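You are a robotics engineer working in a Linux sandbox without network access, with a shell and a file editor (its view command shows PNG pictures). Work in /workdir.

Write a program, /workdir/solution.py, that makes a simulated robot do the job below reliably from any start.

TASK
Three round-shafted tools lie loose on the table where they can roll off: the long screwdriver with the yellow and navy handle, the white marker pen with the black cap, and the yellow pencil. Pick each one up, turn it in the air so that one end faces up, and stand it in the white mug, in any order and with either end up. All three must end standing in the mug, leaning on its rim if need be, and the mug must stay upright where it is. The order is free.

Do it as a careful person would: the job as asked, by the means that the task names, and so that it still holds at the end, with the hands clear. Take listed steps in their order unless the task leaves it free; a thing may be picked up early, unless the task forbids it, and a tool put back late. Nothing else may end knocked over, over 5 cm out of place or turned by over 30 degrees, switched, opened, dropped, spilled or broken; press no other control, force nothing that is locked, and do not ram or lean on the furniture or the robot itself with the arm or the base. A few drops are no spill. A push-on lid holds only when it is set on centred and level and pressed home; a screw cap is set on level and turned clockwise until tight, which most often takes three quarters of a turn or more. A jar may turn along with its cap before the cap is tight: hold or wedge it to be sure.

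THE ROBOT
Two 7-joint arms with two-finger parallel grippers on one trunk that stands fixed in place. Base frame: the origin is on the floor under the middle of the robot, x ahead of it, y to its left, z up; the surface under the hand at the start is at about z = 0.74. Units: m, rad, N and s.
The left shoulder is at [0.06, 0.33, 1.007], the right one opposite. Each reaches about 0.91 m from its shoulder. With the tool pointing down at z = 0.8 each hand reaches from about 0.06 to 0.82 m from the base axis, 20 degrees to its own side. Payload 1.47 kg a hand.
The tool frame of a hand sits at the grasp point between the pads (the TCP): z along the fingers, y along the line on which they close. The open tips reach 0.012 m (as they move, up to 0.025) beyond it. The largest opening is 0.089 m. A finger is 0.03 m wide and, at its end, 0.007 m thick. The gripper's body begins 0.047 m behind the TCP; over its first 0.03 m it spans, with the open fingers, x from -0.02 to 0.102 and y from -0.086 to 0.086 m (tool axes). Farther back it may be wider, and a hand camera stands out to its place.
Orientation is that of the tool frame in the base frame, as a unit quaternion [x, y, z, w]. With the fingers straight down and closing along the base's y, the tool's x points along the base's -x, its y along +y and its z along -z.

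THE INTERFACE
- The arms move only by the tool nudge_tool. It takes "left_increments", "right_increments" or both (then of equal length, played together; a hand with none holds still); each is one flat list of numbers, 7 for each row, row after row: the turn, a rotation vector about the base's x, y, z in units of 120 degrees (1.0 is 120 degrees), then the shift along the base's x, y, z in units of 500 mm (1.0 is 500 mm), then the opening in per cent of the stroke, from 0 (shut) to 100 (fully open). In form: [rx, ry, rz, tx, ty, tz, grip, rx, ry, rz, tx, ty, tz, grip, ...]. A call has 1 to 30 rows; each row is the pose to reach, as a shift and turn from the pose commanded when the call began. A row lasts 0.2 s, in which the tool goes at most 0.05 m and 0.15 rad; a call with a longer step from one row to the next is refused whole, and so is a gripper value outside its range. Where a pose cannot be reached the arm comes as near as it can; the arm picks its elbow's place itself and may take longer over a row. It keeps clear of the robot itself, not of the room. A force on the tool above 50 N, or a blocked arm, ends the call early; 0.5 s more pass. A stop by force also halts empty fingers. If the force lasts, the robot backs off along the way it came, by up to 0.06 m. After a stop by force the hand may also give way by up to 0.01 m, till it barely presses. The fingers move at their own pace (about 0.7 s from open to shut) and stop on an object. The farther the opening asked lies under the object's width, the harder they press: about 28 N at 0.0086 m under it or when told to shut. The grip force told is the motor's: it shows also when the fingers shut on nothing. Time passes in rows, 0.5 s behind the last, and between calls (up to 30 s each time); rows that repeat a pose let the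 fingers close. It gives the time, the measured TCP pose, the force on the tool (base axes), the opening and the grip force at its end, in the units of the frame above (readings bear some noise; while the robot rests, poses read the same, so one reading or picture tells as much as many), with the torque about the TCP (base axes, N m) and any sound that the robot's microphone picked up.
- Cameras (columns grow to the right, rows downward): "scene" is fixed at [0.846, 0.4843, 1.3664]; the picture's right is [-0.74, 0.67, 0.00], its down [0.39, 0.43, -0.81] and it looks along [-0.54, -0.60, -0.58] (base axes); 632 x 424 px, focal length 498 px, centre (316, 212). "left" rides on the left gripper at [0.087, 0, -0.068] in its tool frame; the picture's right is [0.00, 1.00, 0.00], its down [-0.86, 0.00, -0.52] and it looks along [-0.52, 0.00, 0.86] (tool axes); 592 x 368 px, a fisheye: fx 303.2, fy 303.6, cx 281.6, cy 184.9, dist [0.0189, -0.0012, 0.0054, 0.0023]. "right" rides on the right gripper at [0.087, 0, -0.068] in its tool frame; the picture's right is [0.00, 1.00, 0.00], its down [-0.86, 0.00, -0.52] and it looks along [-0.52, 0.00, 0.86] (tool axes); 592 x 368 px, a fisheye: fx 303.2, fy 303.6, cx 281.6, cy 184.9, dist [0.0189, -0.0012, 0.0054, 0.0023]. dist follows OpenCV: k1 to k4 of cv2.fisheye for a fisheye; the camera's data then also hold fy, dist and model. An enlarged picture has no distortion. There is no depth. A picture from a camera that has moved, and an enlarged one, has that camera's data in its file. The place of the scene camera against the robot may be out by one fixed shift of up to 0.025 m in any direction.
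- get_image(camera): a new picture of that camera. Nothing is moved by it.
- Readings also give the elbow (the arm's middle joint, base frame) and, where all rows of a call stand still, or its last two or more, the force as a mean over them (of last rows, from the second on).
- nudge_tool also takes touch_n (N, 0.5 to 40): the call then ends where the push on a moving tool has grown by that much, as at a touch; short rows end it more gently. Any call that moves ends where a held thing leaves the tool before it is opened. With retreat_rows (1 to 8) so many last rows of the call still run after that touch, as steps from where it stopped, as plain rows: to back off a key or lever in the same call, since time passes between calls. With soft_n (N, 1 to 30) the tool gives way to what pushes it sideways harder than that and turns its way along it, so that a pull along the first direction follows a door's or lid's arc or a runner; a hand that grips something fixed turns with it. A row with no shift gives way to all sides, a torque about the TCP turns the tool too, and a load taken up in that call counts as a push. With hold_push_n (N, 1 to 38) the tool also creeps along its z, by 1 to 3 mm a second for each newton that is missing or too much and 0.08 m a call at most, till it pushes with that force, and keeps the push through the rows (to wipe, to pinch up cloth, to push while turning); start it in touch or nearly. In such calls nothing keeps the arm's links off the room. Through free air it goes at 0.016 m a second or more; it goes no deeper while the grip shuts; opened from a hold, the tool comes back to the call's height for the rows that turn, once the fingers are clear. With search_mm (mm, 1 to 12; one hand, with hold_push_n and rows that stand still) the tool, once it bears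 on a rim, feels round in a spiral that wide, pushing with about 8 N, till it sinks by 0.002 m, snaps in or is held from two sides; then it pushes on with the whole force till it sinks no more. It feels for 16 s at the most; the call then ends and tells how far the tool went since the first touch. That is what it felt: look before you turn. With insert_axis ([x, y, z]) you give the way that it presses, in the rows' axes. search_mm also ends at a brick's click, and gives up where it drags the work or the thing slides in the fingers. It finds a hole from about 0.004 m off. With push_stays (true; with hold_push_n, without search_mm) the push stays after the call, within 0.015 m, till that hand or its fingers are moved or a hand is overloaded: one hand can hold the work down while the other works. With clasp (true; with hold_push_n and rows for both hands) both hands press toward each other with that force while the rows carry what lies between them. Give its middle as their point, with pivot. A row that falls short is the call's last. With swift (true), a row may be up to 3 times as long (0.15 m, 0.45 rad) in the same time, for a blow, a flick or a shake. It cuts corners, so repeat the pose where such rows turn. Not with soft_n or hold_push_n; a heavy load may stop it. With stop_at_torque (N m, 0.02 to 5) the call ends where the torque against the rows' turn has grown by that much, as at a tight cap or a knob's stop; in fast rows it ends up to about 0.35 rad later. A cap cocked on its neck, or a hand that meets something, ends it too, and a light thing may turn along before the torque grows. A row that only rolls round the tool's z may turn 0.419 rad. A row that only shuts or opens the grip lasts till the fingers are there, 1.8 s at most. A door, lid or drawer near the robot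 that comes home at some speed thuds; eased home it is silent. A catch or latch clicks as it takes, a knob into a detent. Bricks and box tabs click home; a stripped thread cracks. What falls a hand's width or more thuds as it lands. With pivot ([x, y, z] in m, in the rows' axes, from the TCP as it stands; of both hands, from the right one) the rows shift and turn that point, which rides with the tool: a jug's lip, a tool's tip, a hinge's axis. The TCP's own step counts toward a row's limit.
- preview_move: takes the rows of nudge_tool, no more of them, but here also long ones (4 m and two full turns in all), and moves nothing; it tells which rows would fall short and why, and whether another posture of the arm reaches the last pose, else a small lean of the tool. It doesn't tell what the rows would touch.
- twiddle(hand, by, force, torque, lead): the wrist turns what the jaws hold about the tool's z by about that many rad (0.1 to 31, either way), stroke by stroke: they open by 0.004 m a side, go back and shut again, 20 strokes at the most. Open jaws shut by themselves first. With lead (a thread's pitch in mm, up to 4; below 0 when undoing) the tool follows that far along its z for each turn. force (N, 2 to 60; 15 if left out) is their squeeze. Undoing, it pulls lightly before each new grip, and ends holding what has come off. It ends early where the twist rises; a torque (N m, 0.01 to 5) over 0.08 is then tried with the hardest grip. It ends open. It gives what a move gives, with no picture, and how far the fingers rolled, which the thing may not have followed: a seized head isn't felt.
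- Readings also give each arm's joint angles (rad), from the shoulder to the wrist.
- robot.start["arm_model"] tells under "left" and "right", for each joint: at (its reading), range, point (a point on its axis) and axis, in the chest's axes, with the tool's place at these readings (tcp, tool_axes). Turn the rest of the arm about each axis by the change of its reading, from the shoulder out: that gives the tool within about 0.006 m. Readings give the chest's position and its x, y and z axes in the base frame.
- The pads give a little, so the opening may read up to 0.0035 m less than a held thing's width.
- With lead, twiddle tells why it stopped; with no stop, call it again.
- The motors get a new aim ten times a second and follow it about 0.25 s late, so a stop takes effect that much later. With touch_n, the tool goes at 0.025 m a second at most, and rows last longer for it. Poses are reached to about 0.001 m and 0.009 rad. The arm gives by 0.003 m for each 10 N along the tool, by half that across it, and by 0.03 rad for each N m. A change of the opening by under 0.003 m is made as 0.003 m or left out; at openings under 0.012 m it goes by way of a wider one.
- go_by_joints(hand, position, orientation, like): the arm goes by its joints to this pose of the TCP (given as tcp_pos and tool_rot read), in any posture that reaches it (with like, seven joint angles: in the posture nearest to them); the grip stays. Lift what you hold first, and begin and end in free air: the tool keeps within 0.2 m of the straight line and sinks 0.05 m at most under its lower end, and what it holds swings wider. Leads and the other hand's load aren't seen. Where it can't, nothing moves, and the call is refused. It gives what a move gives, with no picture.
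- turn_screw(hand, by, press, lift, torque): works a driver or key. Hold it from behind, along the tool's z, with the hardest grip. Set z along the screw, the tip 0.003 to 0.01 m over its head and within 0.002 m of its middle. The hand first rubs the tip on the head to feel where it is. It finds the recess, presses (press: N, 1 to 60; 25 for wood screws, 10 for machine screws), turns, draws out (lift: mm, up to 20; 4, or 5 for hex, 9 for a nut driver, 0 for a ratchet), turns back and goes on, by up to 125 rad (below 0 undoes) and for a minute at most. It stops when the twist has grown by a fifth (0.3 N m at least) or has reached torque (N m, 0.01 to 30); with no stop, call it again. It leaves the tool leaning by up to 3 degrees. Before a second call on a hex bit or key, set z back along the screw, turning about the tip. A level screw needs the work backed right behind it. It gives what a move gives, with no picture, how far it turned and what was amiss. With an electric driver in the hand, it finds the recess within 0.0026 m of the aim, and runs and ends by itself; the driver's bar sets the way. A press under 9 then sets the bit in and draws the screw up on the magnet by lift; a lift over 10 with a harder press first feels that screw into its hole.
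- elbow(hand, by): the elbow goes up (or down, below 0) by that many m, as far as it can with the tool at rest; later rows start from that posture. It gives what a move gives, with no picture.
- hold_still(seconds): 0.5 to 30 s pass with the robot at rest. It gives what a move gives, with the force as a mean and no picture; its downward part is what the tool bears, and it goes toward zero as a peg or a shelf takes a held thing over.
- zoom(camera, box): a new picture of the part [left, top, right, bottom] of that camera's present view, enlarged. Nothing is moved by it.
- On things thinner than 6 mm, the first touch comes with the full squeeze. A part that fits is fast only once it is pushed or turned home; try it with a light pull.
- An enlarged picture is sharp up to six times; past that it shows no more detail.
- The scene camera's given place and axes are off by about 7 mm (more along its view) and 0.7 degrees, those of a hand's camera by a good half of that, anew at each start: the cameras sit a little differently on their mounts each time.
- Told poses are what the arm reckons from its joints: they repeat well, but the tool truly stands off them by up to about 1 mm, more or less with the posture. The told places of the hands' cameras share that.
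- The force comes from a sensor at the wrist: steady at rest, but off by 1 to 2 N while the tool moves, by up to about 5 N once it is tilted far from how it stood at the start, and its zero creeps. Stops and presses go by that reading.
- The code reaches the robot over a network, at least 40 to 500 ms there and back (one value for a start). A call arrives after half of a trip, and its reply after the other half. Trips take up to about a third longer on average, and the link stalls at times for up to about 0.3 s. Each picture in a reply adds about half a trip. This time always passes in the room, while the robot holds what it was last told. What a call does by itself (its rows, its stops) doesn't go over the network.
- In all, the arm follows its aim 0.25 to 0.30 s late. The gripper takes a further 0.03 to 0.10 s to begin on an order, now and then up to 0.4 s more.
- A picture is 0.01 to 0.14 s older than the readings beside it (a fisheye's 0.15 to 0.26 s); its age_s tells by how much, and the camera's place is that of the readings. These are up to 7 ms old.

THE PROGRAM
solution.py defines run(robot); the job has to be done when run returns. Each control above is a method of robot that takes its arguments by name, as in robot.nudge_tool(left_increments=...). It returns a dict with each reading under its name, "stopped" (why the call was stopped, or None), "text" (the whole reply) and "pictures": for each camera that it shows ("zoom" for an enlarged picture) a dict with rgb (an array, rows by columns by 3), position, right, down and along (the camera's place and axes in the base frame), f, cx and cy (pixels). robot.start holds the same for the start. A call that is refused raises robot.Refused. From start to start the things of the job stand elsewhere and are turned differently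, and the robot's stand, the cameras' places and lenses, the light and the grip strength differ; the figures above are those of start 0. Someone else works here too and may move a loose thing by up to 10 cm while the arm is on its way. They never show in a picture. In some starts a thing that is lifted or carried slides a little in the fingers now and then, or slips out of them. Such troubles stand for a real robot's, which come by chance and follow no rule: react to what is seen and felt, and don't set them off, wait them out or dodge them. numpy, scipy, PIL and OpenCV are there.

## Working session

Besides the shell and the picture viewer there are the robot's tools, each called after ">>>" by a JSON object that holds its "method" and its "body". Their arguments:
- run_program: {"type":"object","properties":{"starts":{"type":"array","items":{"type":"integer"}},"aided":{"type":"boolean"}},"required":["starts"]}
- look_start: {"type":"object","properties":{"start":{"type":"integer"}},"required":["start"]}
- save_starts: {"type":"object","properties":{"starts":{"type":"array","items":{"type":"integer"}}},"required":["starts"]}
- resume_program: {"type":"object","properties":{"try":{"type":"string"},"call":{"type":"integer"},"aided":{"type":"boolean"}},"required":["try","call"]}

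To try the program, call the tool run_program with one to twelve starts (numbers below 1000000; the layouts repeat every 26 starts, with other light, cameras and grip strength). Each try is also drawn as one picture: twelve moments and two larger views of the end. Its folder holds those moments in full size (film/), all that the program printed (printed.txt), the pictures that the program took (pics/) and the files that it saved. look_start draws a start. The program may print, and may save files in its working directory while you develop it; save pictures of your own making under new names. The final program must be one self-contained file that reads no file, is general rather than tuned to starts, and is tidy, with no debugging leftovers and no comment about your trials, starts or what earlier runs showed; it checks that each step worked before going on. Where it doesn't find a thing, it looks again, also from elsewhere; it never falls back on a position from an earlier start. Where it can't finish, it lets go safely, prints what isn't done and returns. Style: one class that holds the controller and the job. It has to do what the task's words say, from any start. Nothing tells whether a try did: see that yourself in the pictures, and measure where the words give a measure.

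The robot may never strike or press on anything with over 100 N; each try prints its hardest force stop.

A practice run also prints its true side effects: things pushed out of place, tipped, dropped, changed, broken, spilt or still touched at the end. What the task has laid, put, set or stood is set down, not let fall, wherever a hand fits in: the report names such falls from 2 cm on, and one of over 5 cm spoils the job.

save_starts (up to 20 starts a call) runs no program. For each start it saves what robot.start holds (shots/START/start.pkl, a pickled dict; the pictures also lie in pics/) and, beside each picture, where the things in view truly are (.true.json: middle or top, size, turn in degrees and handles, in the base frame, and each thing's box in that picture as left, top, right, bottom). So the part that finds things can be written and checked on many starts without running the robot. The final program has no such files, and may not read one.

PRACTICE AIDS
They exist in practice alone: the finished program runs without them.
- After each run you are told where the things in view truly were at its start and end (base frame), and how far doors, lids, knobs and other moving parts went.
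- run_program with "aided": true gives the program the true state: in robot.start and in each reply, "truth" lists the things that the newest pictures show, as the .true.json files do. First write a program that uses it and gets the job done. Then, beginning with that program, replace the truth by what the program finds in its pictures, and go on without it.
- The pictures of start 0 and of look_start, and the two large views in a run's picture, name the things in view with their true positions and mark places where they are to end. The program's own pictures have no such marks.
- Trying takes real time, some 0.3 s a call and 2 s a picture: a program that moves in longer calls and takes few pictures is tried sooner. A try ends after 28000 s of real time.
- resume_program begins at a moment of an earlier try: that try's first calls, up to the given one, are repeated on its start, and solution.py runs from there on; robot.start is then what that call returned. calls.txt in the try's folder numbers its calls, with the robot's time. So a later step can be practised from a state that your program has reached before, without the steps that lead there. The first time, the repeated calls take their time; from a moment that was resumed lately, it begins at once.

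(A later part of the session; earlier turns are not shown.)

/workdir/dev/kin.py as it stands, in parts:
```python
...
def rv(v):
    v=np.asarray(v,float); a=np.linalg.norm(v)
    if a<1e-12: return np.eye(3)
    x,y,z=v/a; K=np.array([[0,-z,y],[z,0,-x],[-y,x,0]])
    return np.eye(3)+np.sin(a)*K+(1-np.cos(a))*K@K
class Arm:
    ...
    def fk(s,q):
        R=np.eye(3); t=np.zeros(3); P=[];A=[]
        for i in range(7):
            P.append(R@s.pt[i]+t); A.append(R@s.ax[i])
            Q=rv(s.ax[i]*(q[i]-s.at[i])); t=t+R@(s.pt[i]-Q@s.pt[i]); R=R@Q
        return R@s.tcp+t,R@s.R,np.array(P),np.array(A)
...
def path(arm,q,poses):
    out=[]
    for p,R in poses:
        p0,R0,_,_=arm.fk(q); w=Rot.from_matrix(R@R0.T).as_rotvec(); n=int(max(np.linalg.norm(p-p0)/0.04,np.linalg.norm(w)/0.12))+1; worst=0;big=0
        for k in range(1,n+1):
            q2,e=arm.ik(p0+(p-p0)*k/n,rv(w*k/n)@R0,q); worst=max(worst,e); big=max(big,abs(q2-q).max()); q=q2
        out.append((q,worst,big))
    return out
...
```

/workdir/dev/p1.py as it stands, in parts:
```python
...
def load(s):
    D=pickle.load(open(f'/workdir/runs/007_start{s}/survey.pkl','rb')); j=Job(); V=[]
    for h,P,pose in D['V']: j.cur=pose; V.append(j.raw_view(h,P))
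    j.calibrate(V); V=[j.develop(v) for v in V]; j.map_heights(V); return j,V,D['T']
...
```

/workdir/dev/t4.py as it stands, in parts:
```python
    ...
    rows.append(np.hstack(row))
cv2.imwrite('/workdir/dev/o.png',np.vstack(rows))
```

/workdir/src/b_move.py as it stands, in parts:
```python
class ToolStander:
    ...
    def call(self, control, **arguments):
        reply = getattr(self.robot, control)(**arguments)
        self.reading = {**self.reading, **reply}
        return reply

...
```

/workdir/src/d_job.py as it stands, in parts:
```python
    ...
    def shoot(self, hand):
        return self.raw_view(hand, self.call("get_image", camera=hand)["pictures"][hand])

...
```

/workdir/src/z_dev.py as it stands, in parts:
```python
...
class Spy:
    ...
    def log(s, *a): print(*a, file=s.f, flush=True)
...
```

```bash
cd /workdir; wc runs/008_start0/log.txt; grep -v get_image runs/008_start0/log.txt | sed -e 's/nudge //' -e 's/, /,/g' | cut -c1-175 | head -120
```

```text
  247  3932 27039 runs/008_start0/log.txt
  #3 l n=24 t=5.7 p=[0.4503,0.2198,1.0197] F=[0.4,-0.4,-0.2] w=0.0888 q=[1.08,-0.55,-0.98,2.31,0.25,1.06,-1.54]   
  #5 l n=23 t=11.0 p=[0.6802,0.2007,1.0207] F=[-0.4,0.2,-0.1] w=0.0888 q=[1.06,0.28,-0.9,1.87,0.19,0.57,-0.09]   
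  #7 l n=9 t=13.5 p=[0.4998,0.1999,1.0198] F=[0.3,0.0,-0.2] w=0.0888 q=[1.19,-0.1,-0.86,1.96,-0.08,1.25,0.15]   
  #9 l n=14 t=17.0 p=[0.5486,0.5075,1.0397] F=[0.2,-0.1,-0.3] w=0.0888 q=[0.67,0.32,-1.19,1.65,0.3,1.38,-0.22]   
  #10 r n=24 t=22.4 p=[0.4503,-0.2202,1.0204] F=[-0.3,-0.7,-0.4] w=0.0888 q=[0.89,-0.42,-0.84,2.3,0.4,1.1,-1.66]   
  #12 r n=23 t=27.6 p=[0.68,-0.1998,1.0197] F=[-0.1,0.3,-0.4] w=0.0888 q=[0.83,0.23,-0.65,1.87,0.04,0.56,0.01]   
  #14 r n=9 t=30.1 p=[0.4997,-0.2001,1.02] F=[0.2,0.0,0.0] w=0.0888 q=[0.89,-0.08,-0.58,1.96,-0.05,1.25,0.13]   
  #16 r n=14 t=33.6 p=[0.5482,-0.5084,1.04] F=[0.1,0.0,0.0] w=0.0888 q=[0.51,0.23,-0.97,1.66,0.2,1.36,-0.15]   
calibrate: table=0.7393 [array([ 5.8,-0.4, 1. ,-1.3,-5. , 3.8]),array([ 2.1,-1.6,-3. , 4.7, 1.4,-3. ])] (1.2s)
find_mug: [0.6686 0.1193 0.7393] s=0.86 ERR=(array([-0.4,-0.7]),[0.688,0.12,0.787],0) (0.4s)
find_lying: screwdriver s=0.70 c=[0.4702 0.102  0.7541] yaw=-34.3 el=0.0 ERR=[-2.8  2.  -0.9] tyaw=-34.0 ttilt=0 z=[0.74,0.77] (1.4s)
find_lying: marker pen s=0.67 c=[ 0.3753 -0.1138  0.7483] yaw=178.2 el=0.0 ERR=[-2.7  0.2 -0.7] tyaw=179.0 ttilt=0 z=[0.74,0.758] (2.1s)
find_lying: pencil s=0.85 c=[ 0.5566 -0.2154  0.7431] yaw=-150.4 el=0.0 ERR=[-1.4  1.6 -0.9] tyaw=30.0 ttilt=0 z=[0.74,0.748] (0.9s)
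plan_grasp: left screwdriver stand=True [0.14  0.28  0.015] cost=9.74 (0.0s)
plan_grasp: left screwdriver stand=False [0.084  0.     0.0112] cost=0.01 (0.0s)
plan_grasp: right screwdriver stand=False [0.084  0.     0.0112] cost=0.08 (0.0s)
> pick left screwdriver [0.084  0.     0.0112]
  #17 l n=19 t=44.4 p=[0.4303,0.1299,0.8555] F=[0.3,0.2,-0.1] w=0.0888 q=[1.36,0.01,-0.86,2.39,0.0,0.75,-0.1]   
refit_lying: screwdriver s=0.59 c=[0.4743 0.0993 0.7541] yaw=-34.1 el=0.0 ERR=[ 1.3 -0.7 -0.9] tyaw=-34.0 ttilt=0 z=[0.74,0.77] (0.1s)
  #19 l n=2 t=45.5 p=[0.4343,0.1258,0.8458] F=[0.0,0.1,-0.1] w=0.05 q=[1.35,0.07,-0.86,2.37,0.08,0.73,-0.16]   
  #20 l n=15 t=49.1 p=[0.435,0.1263,0.7702] F=[0.6,0.3,-0.4] w=0.05 q=[1.27,0.32,-0.74,2.39,0.42,0.55,-0.4] touch  
  #21 l n=8 t=51.6 p=[0.4338,0.1258,0.7626] F=[0.6,-0.1,0.0] w=0.05 q=[1.26,0.34,-0.72,2.4,0.44,0.52,-0.41] touch stopped in row 8 (left hand): the force on the tool changed b
  #22 l n=2 t=52.6 p=[0.4337,0.1257,0.7638] F=[0.4,0.0,0.0] w=0.05 q=[1.26,0.34,-0.72,2.4,0.44,0.53,-0.41]   
  #23 l n=2 t=54.0 p=[0.4346,0.1254,0.7649] F=[-0.5,-0.7,2.6] w=0.0297 q=[1.25,0.34,-0.72,2.39,0.44,0.54,-0.41]   
  #24 l n=10 t=56.5 p=[0.4342,0.1265,0.8537] F=[0.3,0.0,-1.2] w=0.0297 q=[1.38,0.04,-0.88,2.37,0.04,0.75,-0.13]   
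> lay_down ('left',)
plan_spot: c=[ 0.5733 -0.01    0.7541] yaw=-76.3 el=0.0 merit=-0.24 (0.5s)
  #25 l n=15 t=60.6 p=[0.5623,0.0359,0.855] F=[0.1,0.0,-1.3] w=0.0297 q=[1.03,0.57,-0.6,1.7,0.38,0.99,-1.04]   
  #26 l n=17 t=64.5 p=[0.562,0.0369,0.7711] F=[0.1,-0.1,-1.1] w=0.0297 q=[0.99,0.71,-0.54,1.74,0.47,0.83,-1.1] touch  
  #27 l n=14 t=66.9 p=[0.562,0.0364,0.7645] F=[0.8,-0.1,-0.1] w=0.0297 q=[0.99,0.72,-0.53,1.74,0.48,0.81,-1.1] touch stopped in row 9 (left hand): the force on the tool change
  #28 l n=2 t=67.8 p=[0.5619,0.0364,0.765] F=[0.2,0.0,-1.1] w=0.0297 q=[0.99,0.72,-0.53,1.74,0.48,0.81,-1.1]   
  #29 l n=2 t=69.0 p=[0.5621,0.0365,0.7653] F=[0.2,-0.1,-0.1] w=0.05 q=[0.99,0.72,-0.53,1.74,0.48,0.81,-1.1]   
  #30 l n=10 t=71.6 p=[0.5618,0.0367,0.8553] F=[0.2,0.0,-0.4] w=0.05 q=[1.02,0.56,-0.59,1.71,0.36,0.98,-1.03]   
plan_grasp: left screwdriver stand=True [0.14  0.28  0.015] cost=0.02 (0.0s)
> pick left screwdriver [0.14  0.28  0.015]
  #31 l n=5 t=73.2 p=[0.5762,-0.0216,0.858] F=[0.5,-0.2,-0.2] w=0.0888 q=[0.99,0.92,-0.59,1.09,0.27,1.44,-0.84]   
refit_lying: screwdriver s=0.59 c=[ 0.5715 -0.0052  0.7541] yaw=-77.6 el=0.0 ERR=[-0.5  3.8 -0.9] tyaw=-78.0 ttilt=0 z=[0.74,0.77] (0.1s)
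  #33 l n=2 t=74.8 p=[0.5738,-0.0166,0.8487] F=[0.1,0.0,-0.3] w=0.0257 q=[1.0,0.92,-0.59,1.13,0.26,1.41,-0.86]   
  #34 l n=15 t=78.4 p=[0.574,-0.0175,0.7739] F=[0.2,0.1,-0.1] w=0.0257 q=[0.98,1.0,-0.54,1.2,0.28,1.25,-0.85] touch  
  #35 l n=8 t=80.7 p=[0.5744,-0.0172,0.7679] F=[0.0,-0.1,0.5] w=0.0257 q=[0.99,1.01,-0.54,1.2,0.27,1.24,-0.84] touch stopped in row 8 (left hand): the force on the tool change
  #36 l n=2 t=81.7 p=[0.5743,-0.0173,0.769] F=[0.5,-0.2,-0.2] w=0.0257 q=[0.99,1.0,-0.54,1.2,0.27,1.24,-0.84]   
  #37 l n=2 t=83.0 p=[0.5742,-0.0174,0.7688] F=[-0.1,0.1,-0.2] w=0.0065 q=[0.99,1.0,-0.54,1.2,0.27,1.24,-0.84]   
  #38 l n=10 t=85.6 p=[0.5748,-0.017,0.8582] F=[0.2,-0.2,-1.1] w=0.0065 q=[0.98,0.89,-0.55,1.14,0.22,1.41,-0.84]   
> stand_in_mug ('left',)
  #39 l n=30 t=92.2 p=[0.5601,0.1544,0.9973] F=[0.6,-0.6,-0.9] w=0.0065 q=[1.45,0.26,-1.2,2.68,-0.18,-0.94,0.3]   
  #40 l n=3 t=93.4 p=[0.5609,0.1572,0.9988] F=[0.5,-0.4,-0.7] w=0.0065 q=[1.42,0.28,-1.18,2.68,-0.17,-0.98,0.33]   
  #41 r n=23 t=98.5 p=[0.5122,0.0202,1.0198] F=[0.4,0.4,-0.3] w=0.0888 q=[-0.16,0.01,0.99,2.44,0.64,-0.4,-0.47]   
  #43 r n=15 t=102.3 p=[0.5786,-0.0913,0.9416] F=[-0.2,0.2,-0.5] w=0.0888 q=[-0.64,0.88,0.71,2.02,-1.56,-0.83,0.33]   
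find_mug: [0.6687 0.1177 0.7393] s=0.76 ERR=(array([-0.3,-2.3]),[0.688,0.12,0.787],0) (0.1s)
measure_hold: [0.1425 0.2538 0.0168] s=0.43 c=[0.5759 0.152  0.9837] yaw=-20.8 el=88.5 ERR=[ 0.9  0.  -6.3] tyaw=-173.0 ttilt=90 z=[0.858,1.122] (0.1s)
plan_insertion: [ 0.0144 -0.0046  0.0001 -0.0008 -0.3388] merit=-0.00 pose=[ 0.6678  0.1184  0.8929 -0.4374 -1.2419 -0.3394] (0.2s)
  #45 l n=9 t=105.2 p=[0.6679,0.1184,1.0029] F=[0.3,-0.3,-0.6] w=0.0065 q=[1.1,0.58,-0.96,2.25,-0.29,-0.88,0.62]   
find_mug: [0.6696 0.1171 0.7393] s=0.54 ERR=(array([ 0.6,-2.9]),[0.688,0.12,0.787],0) (0.1s)
measure_hold: [0.1397 0.2936 0.0151] s=0.43 c=[0.6819 0.1134 0.9914] yaw=163.3 el=87.9 ERR=[-0.1  0.4 -3.6] tyaw=166.0 ttilt=91 z=[0.862,1.127] (0.1s)
plan_insertion: [ 0.0142 -0.0051 -0.0006  0.     -0.3319] merit=-0.00 pose=[ 0.6692  0.1173  0.8903 -0.4163 -1.2081 -0.332 ] (0.1s)
  #47 l n=5 t=107.1 p=[0.6689,0.1165,1.0] F=[0.7,-0.3,-0.5] w=0.0065 q=[1.1,0.56,-0.95,2.25,-0.3,-0.83,0.61]   
  #48 l n=21 t=111.9 p=[0.6689,0.1173,0.8984] F=[0.4,-0.1,-0.8] w=0.0065 q=[0.99,0.87,-0.82,2.2,-0.13,-1.04,0.65] touch  
  #49 l n=16 t=114.6 p=[0.6689,0.1177,0.8899] F=[0.4,-0.5,0.7] w=0.0065 q=[0.98,0.89,-0.8,2.19,-0.12,-1.05,0.65] touch stopped in row 11 (left hand): the force on the tool cha
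  #50 l n=2 t=115.5 p=[0.6689,0.1177,0.8899] F=[0.5,-0.6,0.7] w=0.0065 q=[0.98,0.89,-0.8,2.19,-0.12,-1.05,0.65]   
  #51 l n=2 t=116.7 p=[0.6689,0.1176,0.89] F=[0.3,-0.5,0.4] w=0.0267 q=[0.98,0.89,-0.8,2.19,-0.12,-1.05,0.65]   
  #52 l n=12 t=119.7 p=[0.6238,0.1339,0.9049] F=[0.3,-0.5,0.4] w=0.0267 q=[1.05,0.78,-0.84,2.39,-0.12,-1.13,0.59]   
  #53 l n=8 t=121.9 p=[0.5507,0.1584,0.9666] F=[0.4,-0.7,0.2] w=0.0267 q=[1.3,0.39,-1.06,2.71,-0.16,-1.08,0.39]   
  #54 r n=2 t=122.8 p=[0.5785,-0.0925,0.9416] F=[-0.2,0.5,-0.5] w=0.0888 q=[-0.64,0.88,0.7,2.02,-1.56,-0.83,0.33]   
  #56 r n=15 t=126.6 p=[0.512,0.0191,1.0194] F=[0.1,0.7,-0.6] w=0.0888 q=[-0.14,0.0,0.96,2.45,0.57,-0.4,-0.41]   
find_mug: [0.6691 0.1179 0.7393] s=0.63 ERR=(array([ 0.1,-2.1]),[0.688,0.12,0.787],0) (0.1s)
find_standing: screwdriver s=0.39 c=[0.6827 0.1137 0.8782] yaw=-141.3 el=88.0 ERR=[ 1.7  0.7 -0.8] tyaw=3.0 ttilt=90 z=[0.747,1.011] foot=[17.2 -1.2] (0.2s)
plan_grasp: left marker pen stand=True [0.116  0.27   0.0209] cost=1.22 (0.0s)
plan_grasp: left marker pen stand=False [0.02   3.2916 0.0192] cost=0.18 (0.0s)
plan_grasp: right marker pen stand=False [0.02   3.2916 0.0192] cost=0.17 (0.0s)
> pick left marker pen [0.02   3.2916 0.0192]
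  #58 r n=23 t=132.3 p=[0.5485,-0.5081,1.0394] F=[0.1,0.1,-0.1] w=0.0888 q=[0.6,0.27,-1.09,1.66,0.24,1.36,-0.18]   
  #59 l n=21 t=137.1 p=[0.4256,-0.115,0.8577] F=[0.4,-0.2,-0.3] w=0.0888 q=[1.53,0.78,-0.94,1.56,0.73,1.3,0.39]   
refit_lying: marker pen s=0.62 c=[ 0.3779 -0.1148  0.7483] yaw=177.1 el=0.0 ERR=[-0.1 -0.8 -0.7] tyaw=179.0 ttilt=0 z=[0.74,0.758] (0.0s)
  #61 l n=2 t=138.3 p=[0.4284,-0.1174,0.8469] F=[0.3,0.0,-0.3] w=0.0375 q=[1.52,0.8,-0.92,1.55,0.74,1.28,0.38]   
  #62 l n=15 t=141.9 p=[0.4283,-0.1175,0.7727] F=[0.4,-0.1,-0.1] w=0.0375 q=[1.48,0.9,-0.85,1.58,0.82,1.16,0.32] touch  
  #63 l n=8 t=144.0 p=[0.4281,-0.118,0.7661] F=[0.4,-0.2,0.1] w=0.0375 q=[1.48,0.92,-0.84,1.58,0.83,1.14,0.32] touch stopped in row 8 (left hand): the force on the tool change
  #64 l n=2 t=144.9 p=[0.428,-0.1178,0.767] F=[0.4,0.1,-0.2] w=0.0381 q=[1.48,0.91,-0.84,1.58,0.83,1.15,0.32]   
  #65 l n=2 t=146.1 p=[0.4279,-0.1178,0.767] F=[0.4,-0.1,0.0] w=0.0167 q=[1.48,0.91,-0.84,1.58,0.83,1.15,0.32]   
  #66 l n=10 t=147.8 p=[0.4282,-0.1174,0.8323] F=[0.3,0.0,-0.6] w=0.0 q=[1.5,0.8,-0.89,1.57,0.74,1.24,0.38]  stopped in row 7 (left hand): the held thing left the tool; the co
!!! follow the marker pen slipped out of the fingers score 0.6236314716263555
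> recover ()
  #67 l n=28 t=154.0 p=[0.5481,0.508,1.0396] F=[0.4,-0.4,-0.3] w=0.0888 q=[1.78,-0.31,-1.96,1.65,-0.29,1.38,0.21]   
  #68 r n=15 t=157.6 p=[0.4464,-0.1843,0.9625] F=[-0.2,0.0,0.3] w=0.0888 q=[1.04,-0.31,-0.65,2.33,-0.2,0.98,-0.09]   
  #70 r n=9 t=160.2 p=[0.3322,-0.0201,0.9641] F=[-0.3,0.0,-0.1] w=0.0888 q=[1.2,-0.27,-0.32,2.34,-0.14,0.97,0.36]   
find_lying: marker pen s=0.66 c=[ 0.386  -0.1153  0.7483] yaw=176.8 el=0.0 ERR=[-3.  -0.3 -0.7] tyaw=178.0 ttilt=0 z=[0.74,0.758] (0.4s)
plan_grasp: left marker pen stand=True [0.116  0.27   0.0209] cost=1.23 (0.0s)
plan_grasp: left marker pen stand=False [0.052  3.1416 0.017 ] cost=0.05 (0.0s)
plan_grasp: right marker pen stand=False [0.052  3.1416 0.017 ] cost=0.04 (0.0s)
> pick left marker pen [0.052  3.1416 0.017 ]
  #72 r n=23 t=166.0 p=[0.5484,-0.5085,1.0384] F=[-0.4,0.1,0.2] w=0.0888 q=[0.62,0.28,-1.12,1.66,0.26,1.36,-0.18]   
  #73 l n=28 t=172.2 p=[0.4012,-0.1163,0.8553] F=[0.1,-0.3,-0.6] w=0.0888 q=[1.8,0.75,-1.09,1.77,0.74,1.1,0.4]   
refit_lying: marker pen s=0.72 c=[ 0.3881 -0.1164  0.7483] yaw=177.1 el=0.0 ERR=[-0.9 -1.4 -0.7] tyaw=178.0 ttilt=0 z=[0.74,0.758] (0.1s)
  #75 l n=2 t=173.9 p=[0.4042,-0.1166,0.8446] F=[0.5,-0.4,0.2] w=0.0381 q=[1.77,0.76,-1.06,1.76,0.76,1.1,0.39]   
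  #76 l n=15 t=177.5 p=[0.4032,-0.1181,0.7718] F=[0.6,-0.3,-0.1] w=0.0381 q=[1.72,0.87,-0.96,1.78,0.86,0.96,0.34] touch  
  #77 l n=9 t=179.8 p=[0.4039,-0.1167,0.7641] F=[0.3,-0.4,0.1] w=0.0381 q=[1.7,0.88,-0.94,1.79,0.87,0.95,0.33] touch stopped in row 9 (left hand): the force on the tool change
  #78 l n=2 t=180.8 p=[0.4036,-0.1167,0.765] F=[0.3,-0.3,-0.2] w=0.0381 q=[1.71,0.88,-0.94,1.79,0.87,0.95,0.33]   
  #79 l n=2 t=182.0 p=[0.4036,-0.1167,0.7649] F=[0.2,-0.4,-0.3] w=0.0167 q=[1.71,0.88,-0.94,1.79,0.87,0.95,0.33]   
  #80 l n=10 t=184.5 p=[0.4036,-0.1164,0.8547] F=[0.3,-0.1,-0.6] w=0.0165 q=[1.78,0.74,-1.08,1.76,0.73,1.1,0.4]   
> lay_down ('left',)
plan_spot: c=[ 0.4384 -0.1708  0.7483] yaw=-128.9 el=0.0 merit=-0.25 (0.6s)
  #81 l n=18 t=189.3 p=[0.4476,-0.1594,0.8548] F=[0.0,0.1,-0.1] w=0.0165 q=[1.62,0.97,-1.1,1.43,0.88,1.28,1.33]   
  #82 l n=17 t=193.3 p=[0.4483,-0.1581,0.7717] F=[0.1,0.0,-0.2] w=0.0165 q=[1.59,1.08,-1.02,1.47,0.97,1.14,1.29] touch  
  #83 l n=14 t=195.5 p=[0.4487,-0.1588,0.7651] F=[0.3,-0.4,0.1] w=0.0165 q=[1.58,1.09,-1.0,1.47,0.98,1.13,1.28] touch stopped in row 8 (left hand): the force on the tool chang
  #84 l n=2 t=196.5 p=[0.4488,-0.1589,0.7656] F=[0.4,-0.1,0.8] w=0.0165 q=[1.59,1.09,-1.01,1.47,0.97,1.13,1.29]   
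  #85 l n=2 t=197.7 p=[0.4488,-0.1589,0.7655] F=[0.1,-0.3,-0.1] w=0.0365 q=[1.59,1.09,-1.01,1.47,0.97,1.13,1.29]   
  #86 l n=10 t=200.2 p=[0.4484,-0.1583,0.8556] F=[0.3,-0.3,0.0] w=0.0365 q=[1.62,0.97,-1.11,1.44,0.88,1.28,1.33]   
plan_grasp: left marker pen stand=True [0.116 0.35  0.022] cost=0.05 (0.0s)
> pick left marker pen [0.116 0.35  0.022]
  #87 l n=30 t=206.8 p=[0.4128,-0.2031,0.8578] F=[0.2,-0.3,0.0] w=0.0888 q=[1.52,0.92,-0.75,1.22,0.33,1.27,-0.72]   
  #88 l n=14 t=210.2 p=[0.4027,-0.2141,0.8592] F=[0.2,-0.1,0.1] w=0.0888 q=[1.48,0.94,-0.65,1.12,0.2,1.32,-1.28]   
refit_lying: marker pen s=0.69 c=[ 0.438  -0.1723  0.7483] yaw=-129.5 el=0.0 ERR=[ 0.  -2.3 -0.7] tyaw=-129.0 ttilt=0 z=[0.74,0.758] (0.0s)
  #90 l n=2 t=211.9 p=[0.4024,-0.2157,0.8489] F=[0.2,0.0,-0.2] w=0.0383 q=[1.49,0.95,-0.65,1.14,0.19,1.3,-1.28]   
  #91 l n=15 t=215.4 p=[0.4027,-0.2153,0.7752] F=[0.2,0.1,0.3] w=0.0383 q=[1.48,1.06,-0.63,1.16,0.23,1.19,-1.26] touch  
  #92 l n=9 t=217.9 p=[0.4026,-0.2155,0.7677] F=[-0.2,0.1,0.4] w=0.0383 q=[1.48,1.06,-0.62,1.18,0.23,1.16,-1.26] touch stopped in row 9 (left hand): the force on the tool chan
  #93 l n=2 t=218.8 p=[0.4026,-0.2154,0.7687] F=[-0.4,-0.1,0.1] w=0.0383 q=[1.48,1.06,-0.62,1.18,0.23,1.16,-1.26]   
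  #94 l n=2 t=220.0 p=[0.4026,-0.2154,0.7686] F=[-0.3,0.0,0.0] w=0.02 q=[1.48,1.06,-0.62,1.18,0.23,1.16,-1.26]   
  #95 l n=10 t=222.6 p=[0.4019,-0.2154,0.8583] F=[0.4,-0.1,-0.1] w=0.02 q=[1.48,0.93,-0.63,1.13,0.17,1.32,-1.28]   
> stand_in_mug ('left',)
  #96 l n=30 t=229.2 p=[0.5331,0.1021,0.9605] F=[0.3,-0.2,0.2] w=0.02 q=[1.9,0.21,-1.35,2.68,0.2,-0.61,-0.19]   
  #97 l n=11 t=232.0 p=[0.5551,0.1579,0.9778] F=[0.4,-0.2,0.2] w=0.02 q=[1.36,0.24,-1.11,2.7,-0.17,-0.92,0.29]   
```

View /workdir/runs/008_start0/film.png

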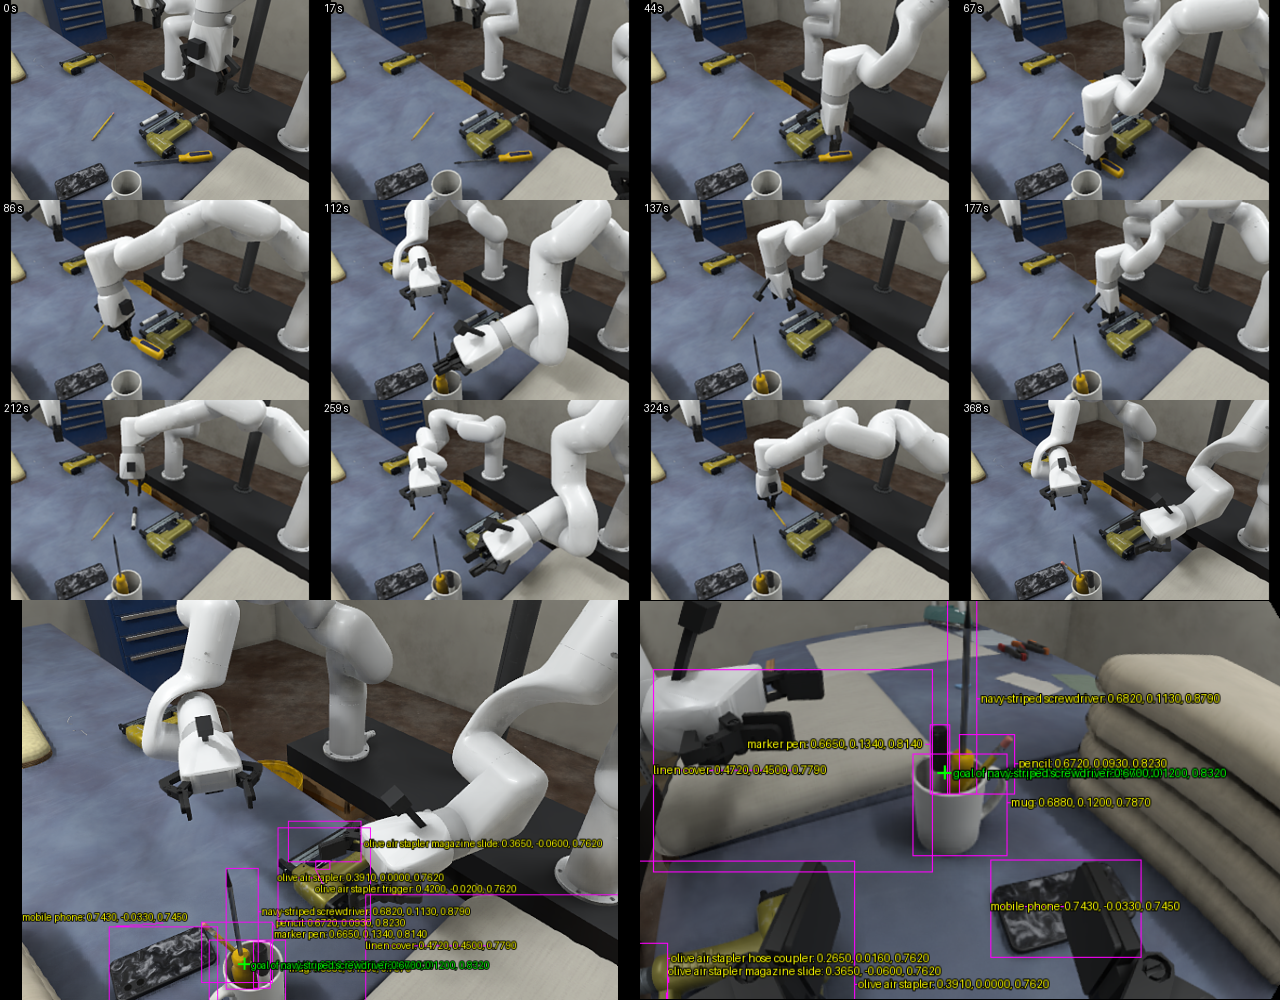

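```bash
cd /workdir; cat > dev/lg.sh <<'E'
#!/bin/bash
# lg.sh run [from] [to]: compact log
grep -v get_image /workdir/runs/$1/log.txt | sed -e 's/nudge //' -e 's/, /,/g' -e 's/stopped in row \([0-9]*\) ([a-z]* hand): /STOP\1 /' -e 's/the force on the tool changed by/dF/' -e 's/  */ /g' | cut -c1-${4:-170} | sed -n "${2:-1},${3:-999}p"
E
chmod +x dev/lg.sh; dev/lg.sh 008_start0 121 200 | grep -E -v "^ #.*(touch|n=2 )" | cut -c1-160; python3 - <<'E'
import pickle
R=pickle.load(open('/workdir/runs/008_start0/rec.pkl','rb'))
print(R[66][2]['stopped']); print(R[21][2]['stopped']); print(R[-1][2]['text'][:400])
E
```

```text
 #98 r n=23 t=237.2 p=[0.5126,0.018,1.0199] F=[0.3,1.0,-0.5] w=0.0888 q=[-0.73,-0.08,1.46,2.48,0.27,-0.37,-0.1] 
 #100 r n=15 t=240.9 p=[0.5793,-0.0911,0.9413] F=[0.0,0.5,-0.7] w=0.0888 q=[-1.16,1.59,1.36,2.29,-1.03,0.04,-0.7] 
find_mug: [0.6679 0.1171 0.7393] s=0.63 ERR=(array([-1.1,-2.9]),[0.688,0.12,0.787],0) (0.1s)
find_standing: screwdriver s=0.38 c=[0.6813 0.113 0.8782] yaw=-149.7 el=88.4 ERR=[ 0.3 -0. -0.8] tyaw=3.0 ttilt=90 z=[0.747,1.011] foot=[16.4 -2.4] (0.2s)
measure_hold: [0.1186 0.4868 0.0205] s=0.32 c=[0.58 0.1491 0.92 ] yaw=159.8 el=82.2 ERR=[ 4. -0.9 0. ] tyaw=148.0 ttilt=92 z=[0.852,0.988] (0.1s)
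plan_insertion: [-0.0079 0.0193 -0.0033 0.0005 -0.3325] merit=-0.00 pose=[ 0.6425 0.1424 0.8744 -0.3546 -1.0279 -0.3328] (0.2s)
 #102 l n=8 t=243.9 p=[0.6421,0.1426,0.984] F=[-0.2,-0.2,0.2] w=0.02 q=[1.04,0.33,-0.91,2.34,-0.51,-0.6,0.58] 
find_mug: [0.6689 0.1174 0.7393] s=0.51 ERR=(array([-0.1,-2.6]),[0.688,0.12,0.787],0) (0.1s)
measure_hold: [0.1188 0.3976 0.0207] s=0.39 c=[0.6554 0.1379 0.9233] yaw=-18.9 el=85.2 ERR=[-0.6 0.9 -0.7] tyaw=-16.0 ttilt=85 z=[0.856,0.992] (0.1s)
plan_insertion: [-0.0082 0.0192 0.0002 -0.0019 -0.3383] merit=-0.00 pose=[ 0.6418 0.1425 0.8731 -0.3883 -1.1062 -0.3394] (0.1s)
 #104 l n=7 t=246.3 p=[0.642,0.142,0.9827] F=[0.1,-0.4,0.0] w=0.02 q=[1.09,0.42,-0.96,2.36,-0.4,-0.75,0.56] 
 #109 l n=11 t=258.7 p=[0.5981,0.1578,0.8925] F=[0.1,-0.5,0.2] w=0.04 q=[1.02,0.66,-0.85,2.5,-0.25,-1.08,0.55] 
 #110 l n=8 t=260.9 p=[0.5286,0.1828,0.9641] F=[0.2,-0.4,0.7] w=0.04 q=[1.38,0.1,-1.16,2.81,-0.18,-0.9,0.16] 
 #113 r n=15 t=265.6 p=[0.5115,0.0182,1.0206] F=[0.3,1.1,-0.5] w=0.0888 q=[-0.74,-0.14,1.41,2.49,0.04,-0.36,0.14] 
find_mug: [0.6681 0.1183 0.7393] s=0.48 ERR=(array([-0.9,-1.7]),[0.688,0.12,0.787],0) (0.1s)
find_standing: screwdriver s=0.38 c=[0.6791 0.1103 0.8783] yaw=154.9 el=89.7 ERR=[-2.9 -2.7 -0.7] tyaw=6.0 ttilt=90 z=[0.747,1.011] foot=[11.6 -8.2] (0.2s)
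find_standing: marker pen s=0.25 c=[0.6666 0.1364 0.8134] yaw=-132.9 el=84.4 ERR=[ 1.6 2.4 -0.6] tyaw=-19.0 ttilt=90 z=[0.747,0.882] foot=[ 2.9 23. ] (0.2s)
plan_grasp: left pencil stand=True [0.151 0.1 0.0237] cost=15.62 (0.0s)
plan_grasp: left pencil stand=False [0.124 2.6916 0.0291] cost=8.51 (0.0s)
plan_grasp: right pencil stand=False [0.076 3.1416 0.0222] cost=0.00 (0.0s)
> pick right pencil [0.076 3.1416 0.0222]
 #115 l n=20 t=270.9 p=[0.5485,0.5075,1.039] F=[0.2,-0.1,-0.1] w=0.0888 q=[0.2,0.17,-0.6,1.66,0.1,1.34,-0.08] 
 #116 r n=15 t=274.8 p=[0.5649,-0.2106,0.8551] F=[0.1,0.2,0.2] w=0.0888 q=[0.56,0.31,-0.34,2.0,0.14,0.84,-0.38] 
refit_lying: pencil s=0.90 c=[ 0.5573 -0.2152 0.7431] yaw=-149.9 el=0.0 ERR=[-0.7 1.8 -0.9] tyaw=30.0 ttilt=0 z=[0.74,0.748] (0.0s)
 #123 r n=10 t=286.4 p=[0.5658,-0.2104,0.8557] F=[0.1,0.2,-0.3] w=0.0067 q=[0.53,0.31,-0.32,2.0,0.13,0.85,-0.38] 
> lay_down ('right',)
plan_spot: c=[ 0.4148 -0.1807 0.7431] yaw=-102.1 el=0.0 merit=-0.23 (0.6s)
 #124 r n=16 t=290.8 p=[0.417,-0.1709,0.8553] F=[0.1,0.4,0.2] w=0.0067 q=[0.6,-0.09,-0.18,2.49,-0.03,0.74,-0.92] 
 #129 r n=10 t=301.7 p=[0.4171,-0.1706,0.8571] F=[0.0,0.3,0.1] w=0.0267 q=[0.58,-0.09,-0.16,2.49,-0.01,0.74,-0.93] 
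plan_grasp: left pencil stand=True [0.148 0.06 0.0231] cost=0.02 (0.0s)
> pick left pencil [0.148 0.06 0.0231]
 #130 r n=24 t=307.1 p=[0.5482,-0.5089,1.0386] F=[0.0,0.4,0.2] w=0.0888 q=[0.1,0.16,-0.49,1.66,0.08,1.35,-0.05] 
 #131 l n=30 t=313.7 p=[0.4027,-0.2351,0.8578] F=[-0.3,-0.1,-0.1] w=0.0888 q=[0.96,0.82,0.13,1.15,-0.15,1.22,-0.66] 
 #132 l n=3 t=314.8 p=[0.4011,-0.2428,0.8563] F=[0.2,0.0,-0.1] w=0.0888 q=[0.97,0.85,0.14,1.1,-0.15,1.24,-0.67] 
refit_lying: pencil s=0.94 c=[ 0.4158 -0.1797 0.7431] yaw=-102.6 el=0.0 ERR=[-0.2 1.3 -0.9] tyaw=78.0 ttilt=18 z=[0.739,0.749] (0.0s)
 #139 l n=10 t=326.7 p=[0.4018,-0.2415,0.8559] F=[0.2,0.1,-0.4] w=0.0076 q=[0.96,0.86,0.15,1.1,-0.16,1.25,-0.67] 
> stand_in_mug ('left',)
 #140 l n=30 t=333.3 p=[0.5606,0.1253,0.9955] F=[0.0,-0.6,0.1] w=0.0076 q=[0.97,-0.15,-0.58,2.41,-2.94,0.44,2.8] 
 #141 l n=7 t=335.3 p=[0.5722,0.1518,1.0055] F=[0.1,-0.5,0.4] w=0.0076 q=[1.16,-0.2,-0.82,2.46,-3.05,0.55,2.92] 
 #142 r n=23 t=340.5 p=[0.5112,0.0189,1.0196] F=[0.3,1.1,-0.3] w=0.0888 q=[0.52,0.0,0.3,2.45,0.62,-0.4,-0.44] 
 #144 r n=15 t=344.2 p=[0.5784,-0.0913,0.9418] F=[0.0,0.8,-0.2] w=0.0888 q=[-0.08,0.71,0.07,2.0,-1.31,-1.21,0.41] 
find_mug: [0.669 0.1181 0.7393] s=0.42 ERR=(array([-0. ,-1.9]),[0.688,0.12,0.787],0) (0.1s)
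find_standing: screwdriver s=0.39 c=[0.6831 0.1128 0.8782] yaw=-150.8 el=88.5 ERR=[ 1.1 -0.2 -0.8] tyaw=6.0 ttilt=90 z=[0.747,1.011] foot=[17. -3.6] (0.2s)
find_standing: marker pen s=0.23 c=[0.6679 0.1357 0.8135] yaw=-143.0 el=84.8 ERR=[ 2.9 1.7 -0.5] tyaw=-19.0 ttilt=90 z=[0.747,0.882] foot=[ 3.8 21.3] (0.2s)
measure_hold: [0.1497 0.0549 0.0259] s=0.63 c=[0.5875 0.1466 0.9372] yaw=-19.3 el=81.6 ERR=[ 1.5 -0.4 -2.8] tyaw=160.0 ttilt=83 z=[0.854,1.026] (0.0s)
plan_insertion: [-0.017 -0.0156 0.0157 -0.0625 -0.3124] merit=-0.01 pose=[ 0.6297 0.101 0.898 -0.4486 -1.4124 -0.3623] (0.2s)
 #146 l n=8 t=347.3 p=[0.631,0.0945,1.0069] F=[0.2,-0.9,0.7] w=0.0076 q=[1.07,0.13,-0.65,2.26,-2.99,0.7,3.06] 
find_mug: [0.6697 0.117 0.7393] s=0.32 ERR=(array([ 0.7,-3. ]),[0.688,0.12,0.787],0) (0.0s)
measure_hold: [0.1608 0.0654 0.0244] s=0.60 c=[0.654 0.0912 0.9301] yaw=-88.3 el=86.8 ERR=[ 1. 0.2 -13.9] tyaw=85.0 ttilt=88 z=[0.858,1.03] (0.1s)
plan_insertion: [-0.0189 -0.0166 -0.0069 -0.0075 -0.3333] merit=-0.00 pose=[ 0.6259 0.1083 0.9086 -0.493 -1.4267 -0.342 ] (0.1s)
 #148 l n=5 t=349.5 p=[0.6253,0.1075,1.0195] F=[0.6,-0.8,0.5] w=0.0076 q=[0.3,0.05,0.09,2.3,-3.06,0.71,3.07] 
 #153 l n=11 t=364.0 p=[0.5793,0.1248,0.902] F=[0.1,-0.8,0.3] w=0.0275 q=[0.29,0.22,0.11,2.53,-3.06,1.12,3.07] 
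 #154 l n=8 t=366.4 p=[0.5332,0.1387,0.9298] F=[0.1,-0.5,0.2] w=0.0275 q=[-0.86,0.04,1.28,2.7,-3.05,1.08,3.05] SHORT
!!! move the left hand did not get where it was sent score -0.0007378337167004845
> recover ()
 #155 l n=24 t=367.6 p=[0.5325,0.1452,0.9324] F=[-0.2,-0.5,0.5] w=0.0883 q=[-1.67,0.05,2.07,2.7,-3.06,1.02,3.06] SHORT
!!! travel the left hand did not get where it was sent score -0.0007378337167004845
stopped in row 7 (left hand): the held thing left the tool; the commanded pose is now the measured one
stopped in row 8 (left hand): the force on the tool changed by as much as was asked; the commanded pose now lies on the row's line, as far along as the tool got
time: 367.6
left_tcp_pos: [0.5325, 0.1452, 0.9324]
left_tool_rot: [0.728, -0.12, 0.666, 0.108]
left_wrist_force: [-0.2, -0.5, 0.5]
left_torque: [0.01, 0.07, 0.12]
left_gripper_width: 0.0883
left_grip_force: 0.0
left_joint angles: [-1.674, 0.051, 2.07, 2.7, -3.056, 1.021, 3.056]
left_elbow: [0.1069, 0.3239, 1.3009]
left hand out of reach, approached as far as the arm can: row 3 (row 3: joint 5, 7 a
```

```bash
cd /workdir; cat > dev/k1.py <<'E'
import sys,pickle; sys.path.insert(0,'/workdir/dev')
from kin import *
np.set_printoptions(precision=2,suppress=True,linewidth=170)
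R=pickle.load(open('/workdir/runs/008_start0/rec.pkl','rb')); arms={h:Arm(R[0][2],h) for h in('left','right')}
calls=[]; prev=R[0][2]
for i,(n,k,r) in enumerate(R[1:],1):
    if n=='nudge_tool':
        h='left' if 'left_increments' in k else 'right'; rows=np.array(k[h+'_increments']).reshape(-1,7)
        if len(rows)>6 and not r['stopped'] and 'touch_n' not in k and i<154: calls.append((i,h,np.array(prev[h+'_joint angles']),rows,np.array(r[h+'_joint angles'])))
    if 'left_tcp_pos' in r: prev=r
def sim(h,q,rows,lam=1e-4,wr=0.3,gain=0,W=np.ones(7),sub=2,home=np.zeros(7),HW=np.ones(7)):
    a=arms[h]; p0,R0,_,_=a.fk(q); last=np.zeros(7)
    for row in rows:
      for t in np.arange(1,sub+1)/sub:
        rr=last+(row-last)*t; p=p0+rr[3:6]*0.5; Rg=rv(rr[:3]*np.radians(120))@R0
        for it in range(3):
            pc,Rc,P,A=a.fk(q); e=np.r_[p-pc,wr*Rot.from_matrix(Rg@Rc.T).as_rotvec()]
            J=np.vstack([np.cross(A,pc-P).T,wr*A.T]); Ji=W[:,None]*J.T@np.linalg.inv((J*W)@J.T+lam*np.eye(6))
            q=np.clip(q+Ji@e+gain*(np.eye(7)-Ji@J)@(HW*(home-q)),a.rng[:,0],a.rng[:,1])
      last=row
    return q
if __name__=='__main__':
  for i,h,q0,rows,q1 in calls:
    q=sim(h,q0,rows)
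    if abs(q-q1).max()>0.12 or i<8: print(i,h[0],len(rows),q0,'->',q1,'sim',q)
  print(len(calls))
E
python3 dev/k1.py
```

```text
3 l 24 [ 1.42 -0.36 -0.83  1.97 -0.27  1.43 -2.48] -> [ 1.08 -0.55 -0.98  2.31  0.25  1.06 -1.54] sim [ 1.09 -0.55 -0.99  2.31  0.24  1.06 -1.53]
5 l 23 [ 1.08 -0.55 -0.98  2.31  0.25  1.06 -1.54] -> [ 1.06  0.28 -0.9   1.87  0.19  0.57 -0.09] sim [ 1.05  0.27 -0.88  1.87  0.16  0.56 -0.07]
7 l 9 [ 1.06  0.28 -0.9   1.87  0.19  0.57 -0.09] -> [ 1.19 -0.1  -0.86  1.96 -0.08  1.25  0.15] sim [ 1.25 -0.11 -0.92  1.96 -0.09  1.25  0.16]
41 r 23 [ 0.51  0.23 -0.97  1.66  0.2   1.36 -0.15] -> [-0.16  0.01  0.99  2.44  0.64 -0.4  -0.47] sim [-0.29  0.02  1.12  2.44  0.63 -0.41 -0.47]
141 l 7 [ 0.97 -0.15 -0.58  2.41 -2.94  0.44  2.8 ] -> [ 1.16 -0.2  -0.82  2.46 -3.05  0.55  2.92] sim [ 1.01 -0.18 -0.67  2.46 -3.05  0.55  2.99]
56
```

```bash
cd /workdir; cat > dev/pics.py <<'E'
import sys,pickle,cv2,numpy as np
# pics.py run ncols scale call...
R=pickle.load(open(f'/workdir/runs/{sys.argv[1]}/rec.pkl','rb')); nc=int(sys.argv[2]); sc=float(sys.argv[3]); ims=[]
for c in sys.argv[4:]:
    im=cv2.resize(list(R[int(c)][2]['pictures'].values())[0]['rgb'][:,:,::-1],None,fx=sc,fy=sc,interpolation=cv2.INTER_AREA if sc<1 else cv2.INTER_CUBIC); cv2.putText(im,c,(5,18),0,0.6,(0,255,255),2); ims.append(im)
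while len(ims)%nc: ims.append(ims[0]*0)
cv2.imwrite('/workdir/dev/o.png',np.vstack([np.hstack(ims[i:i+nc]) for i in range(0,len(ims),nc)]))
E
python3 dev/pics.py 008_start0 2 1 99 101 143 147
```

```text
(no output)
```

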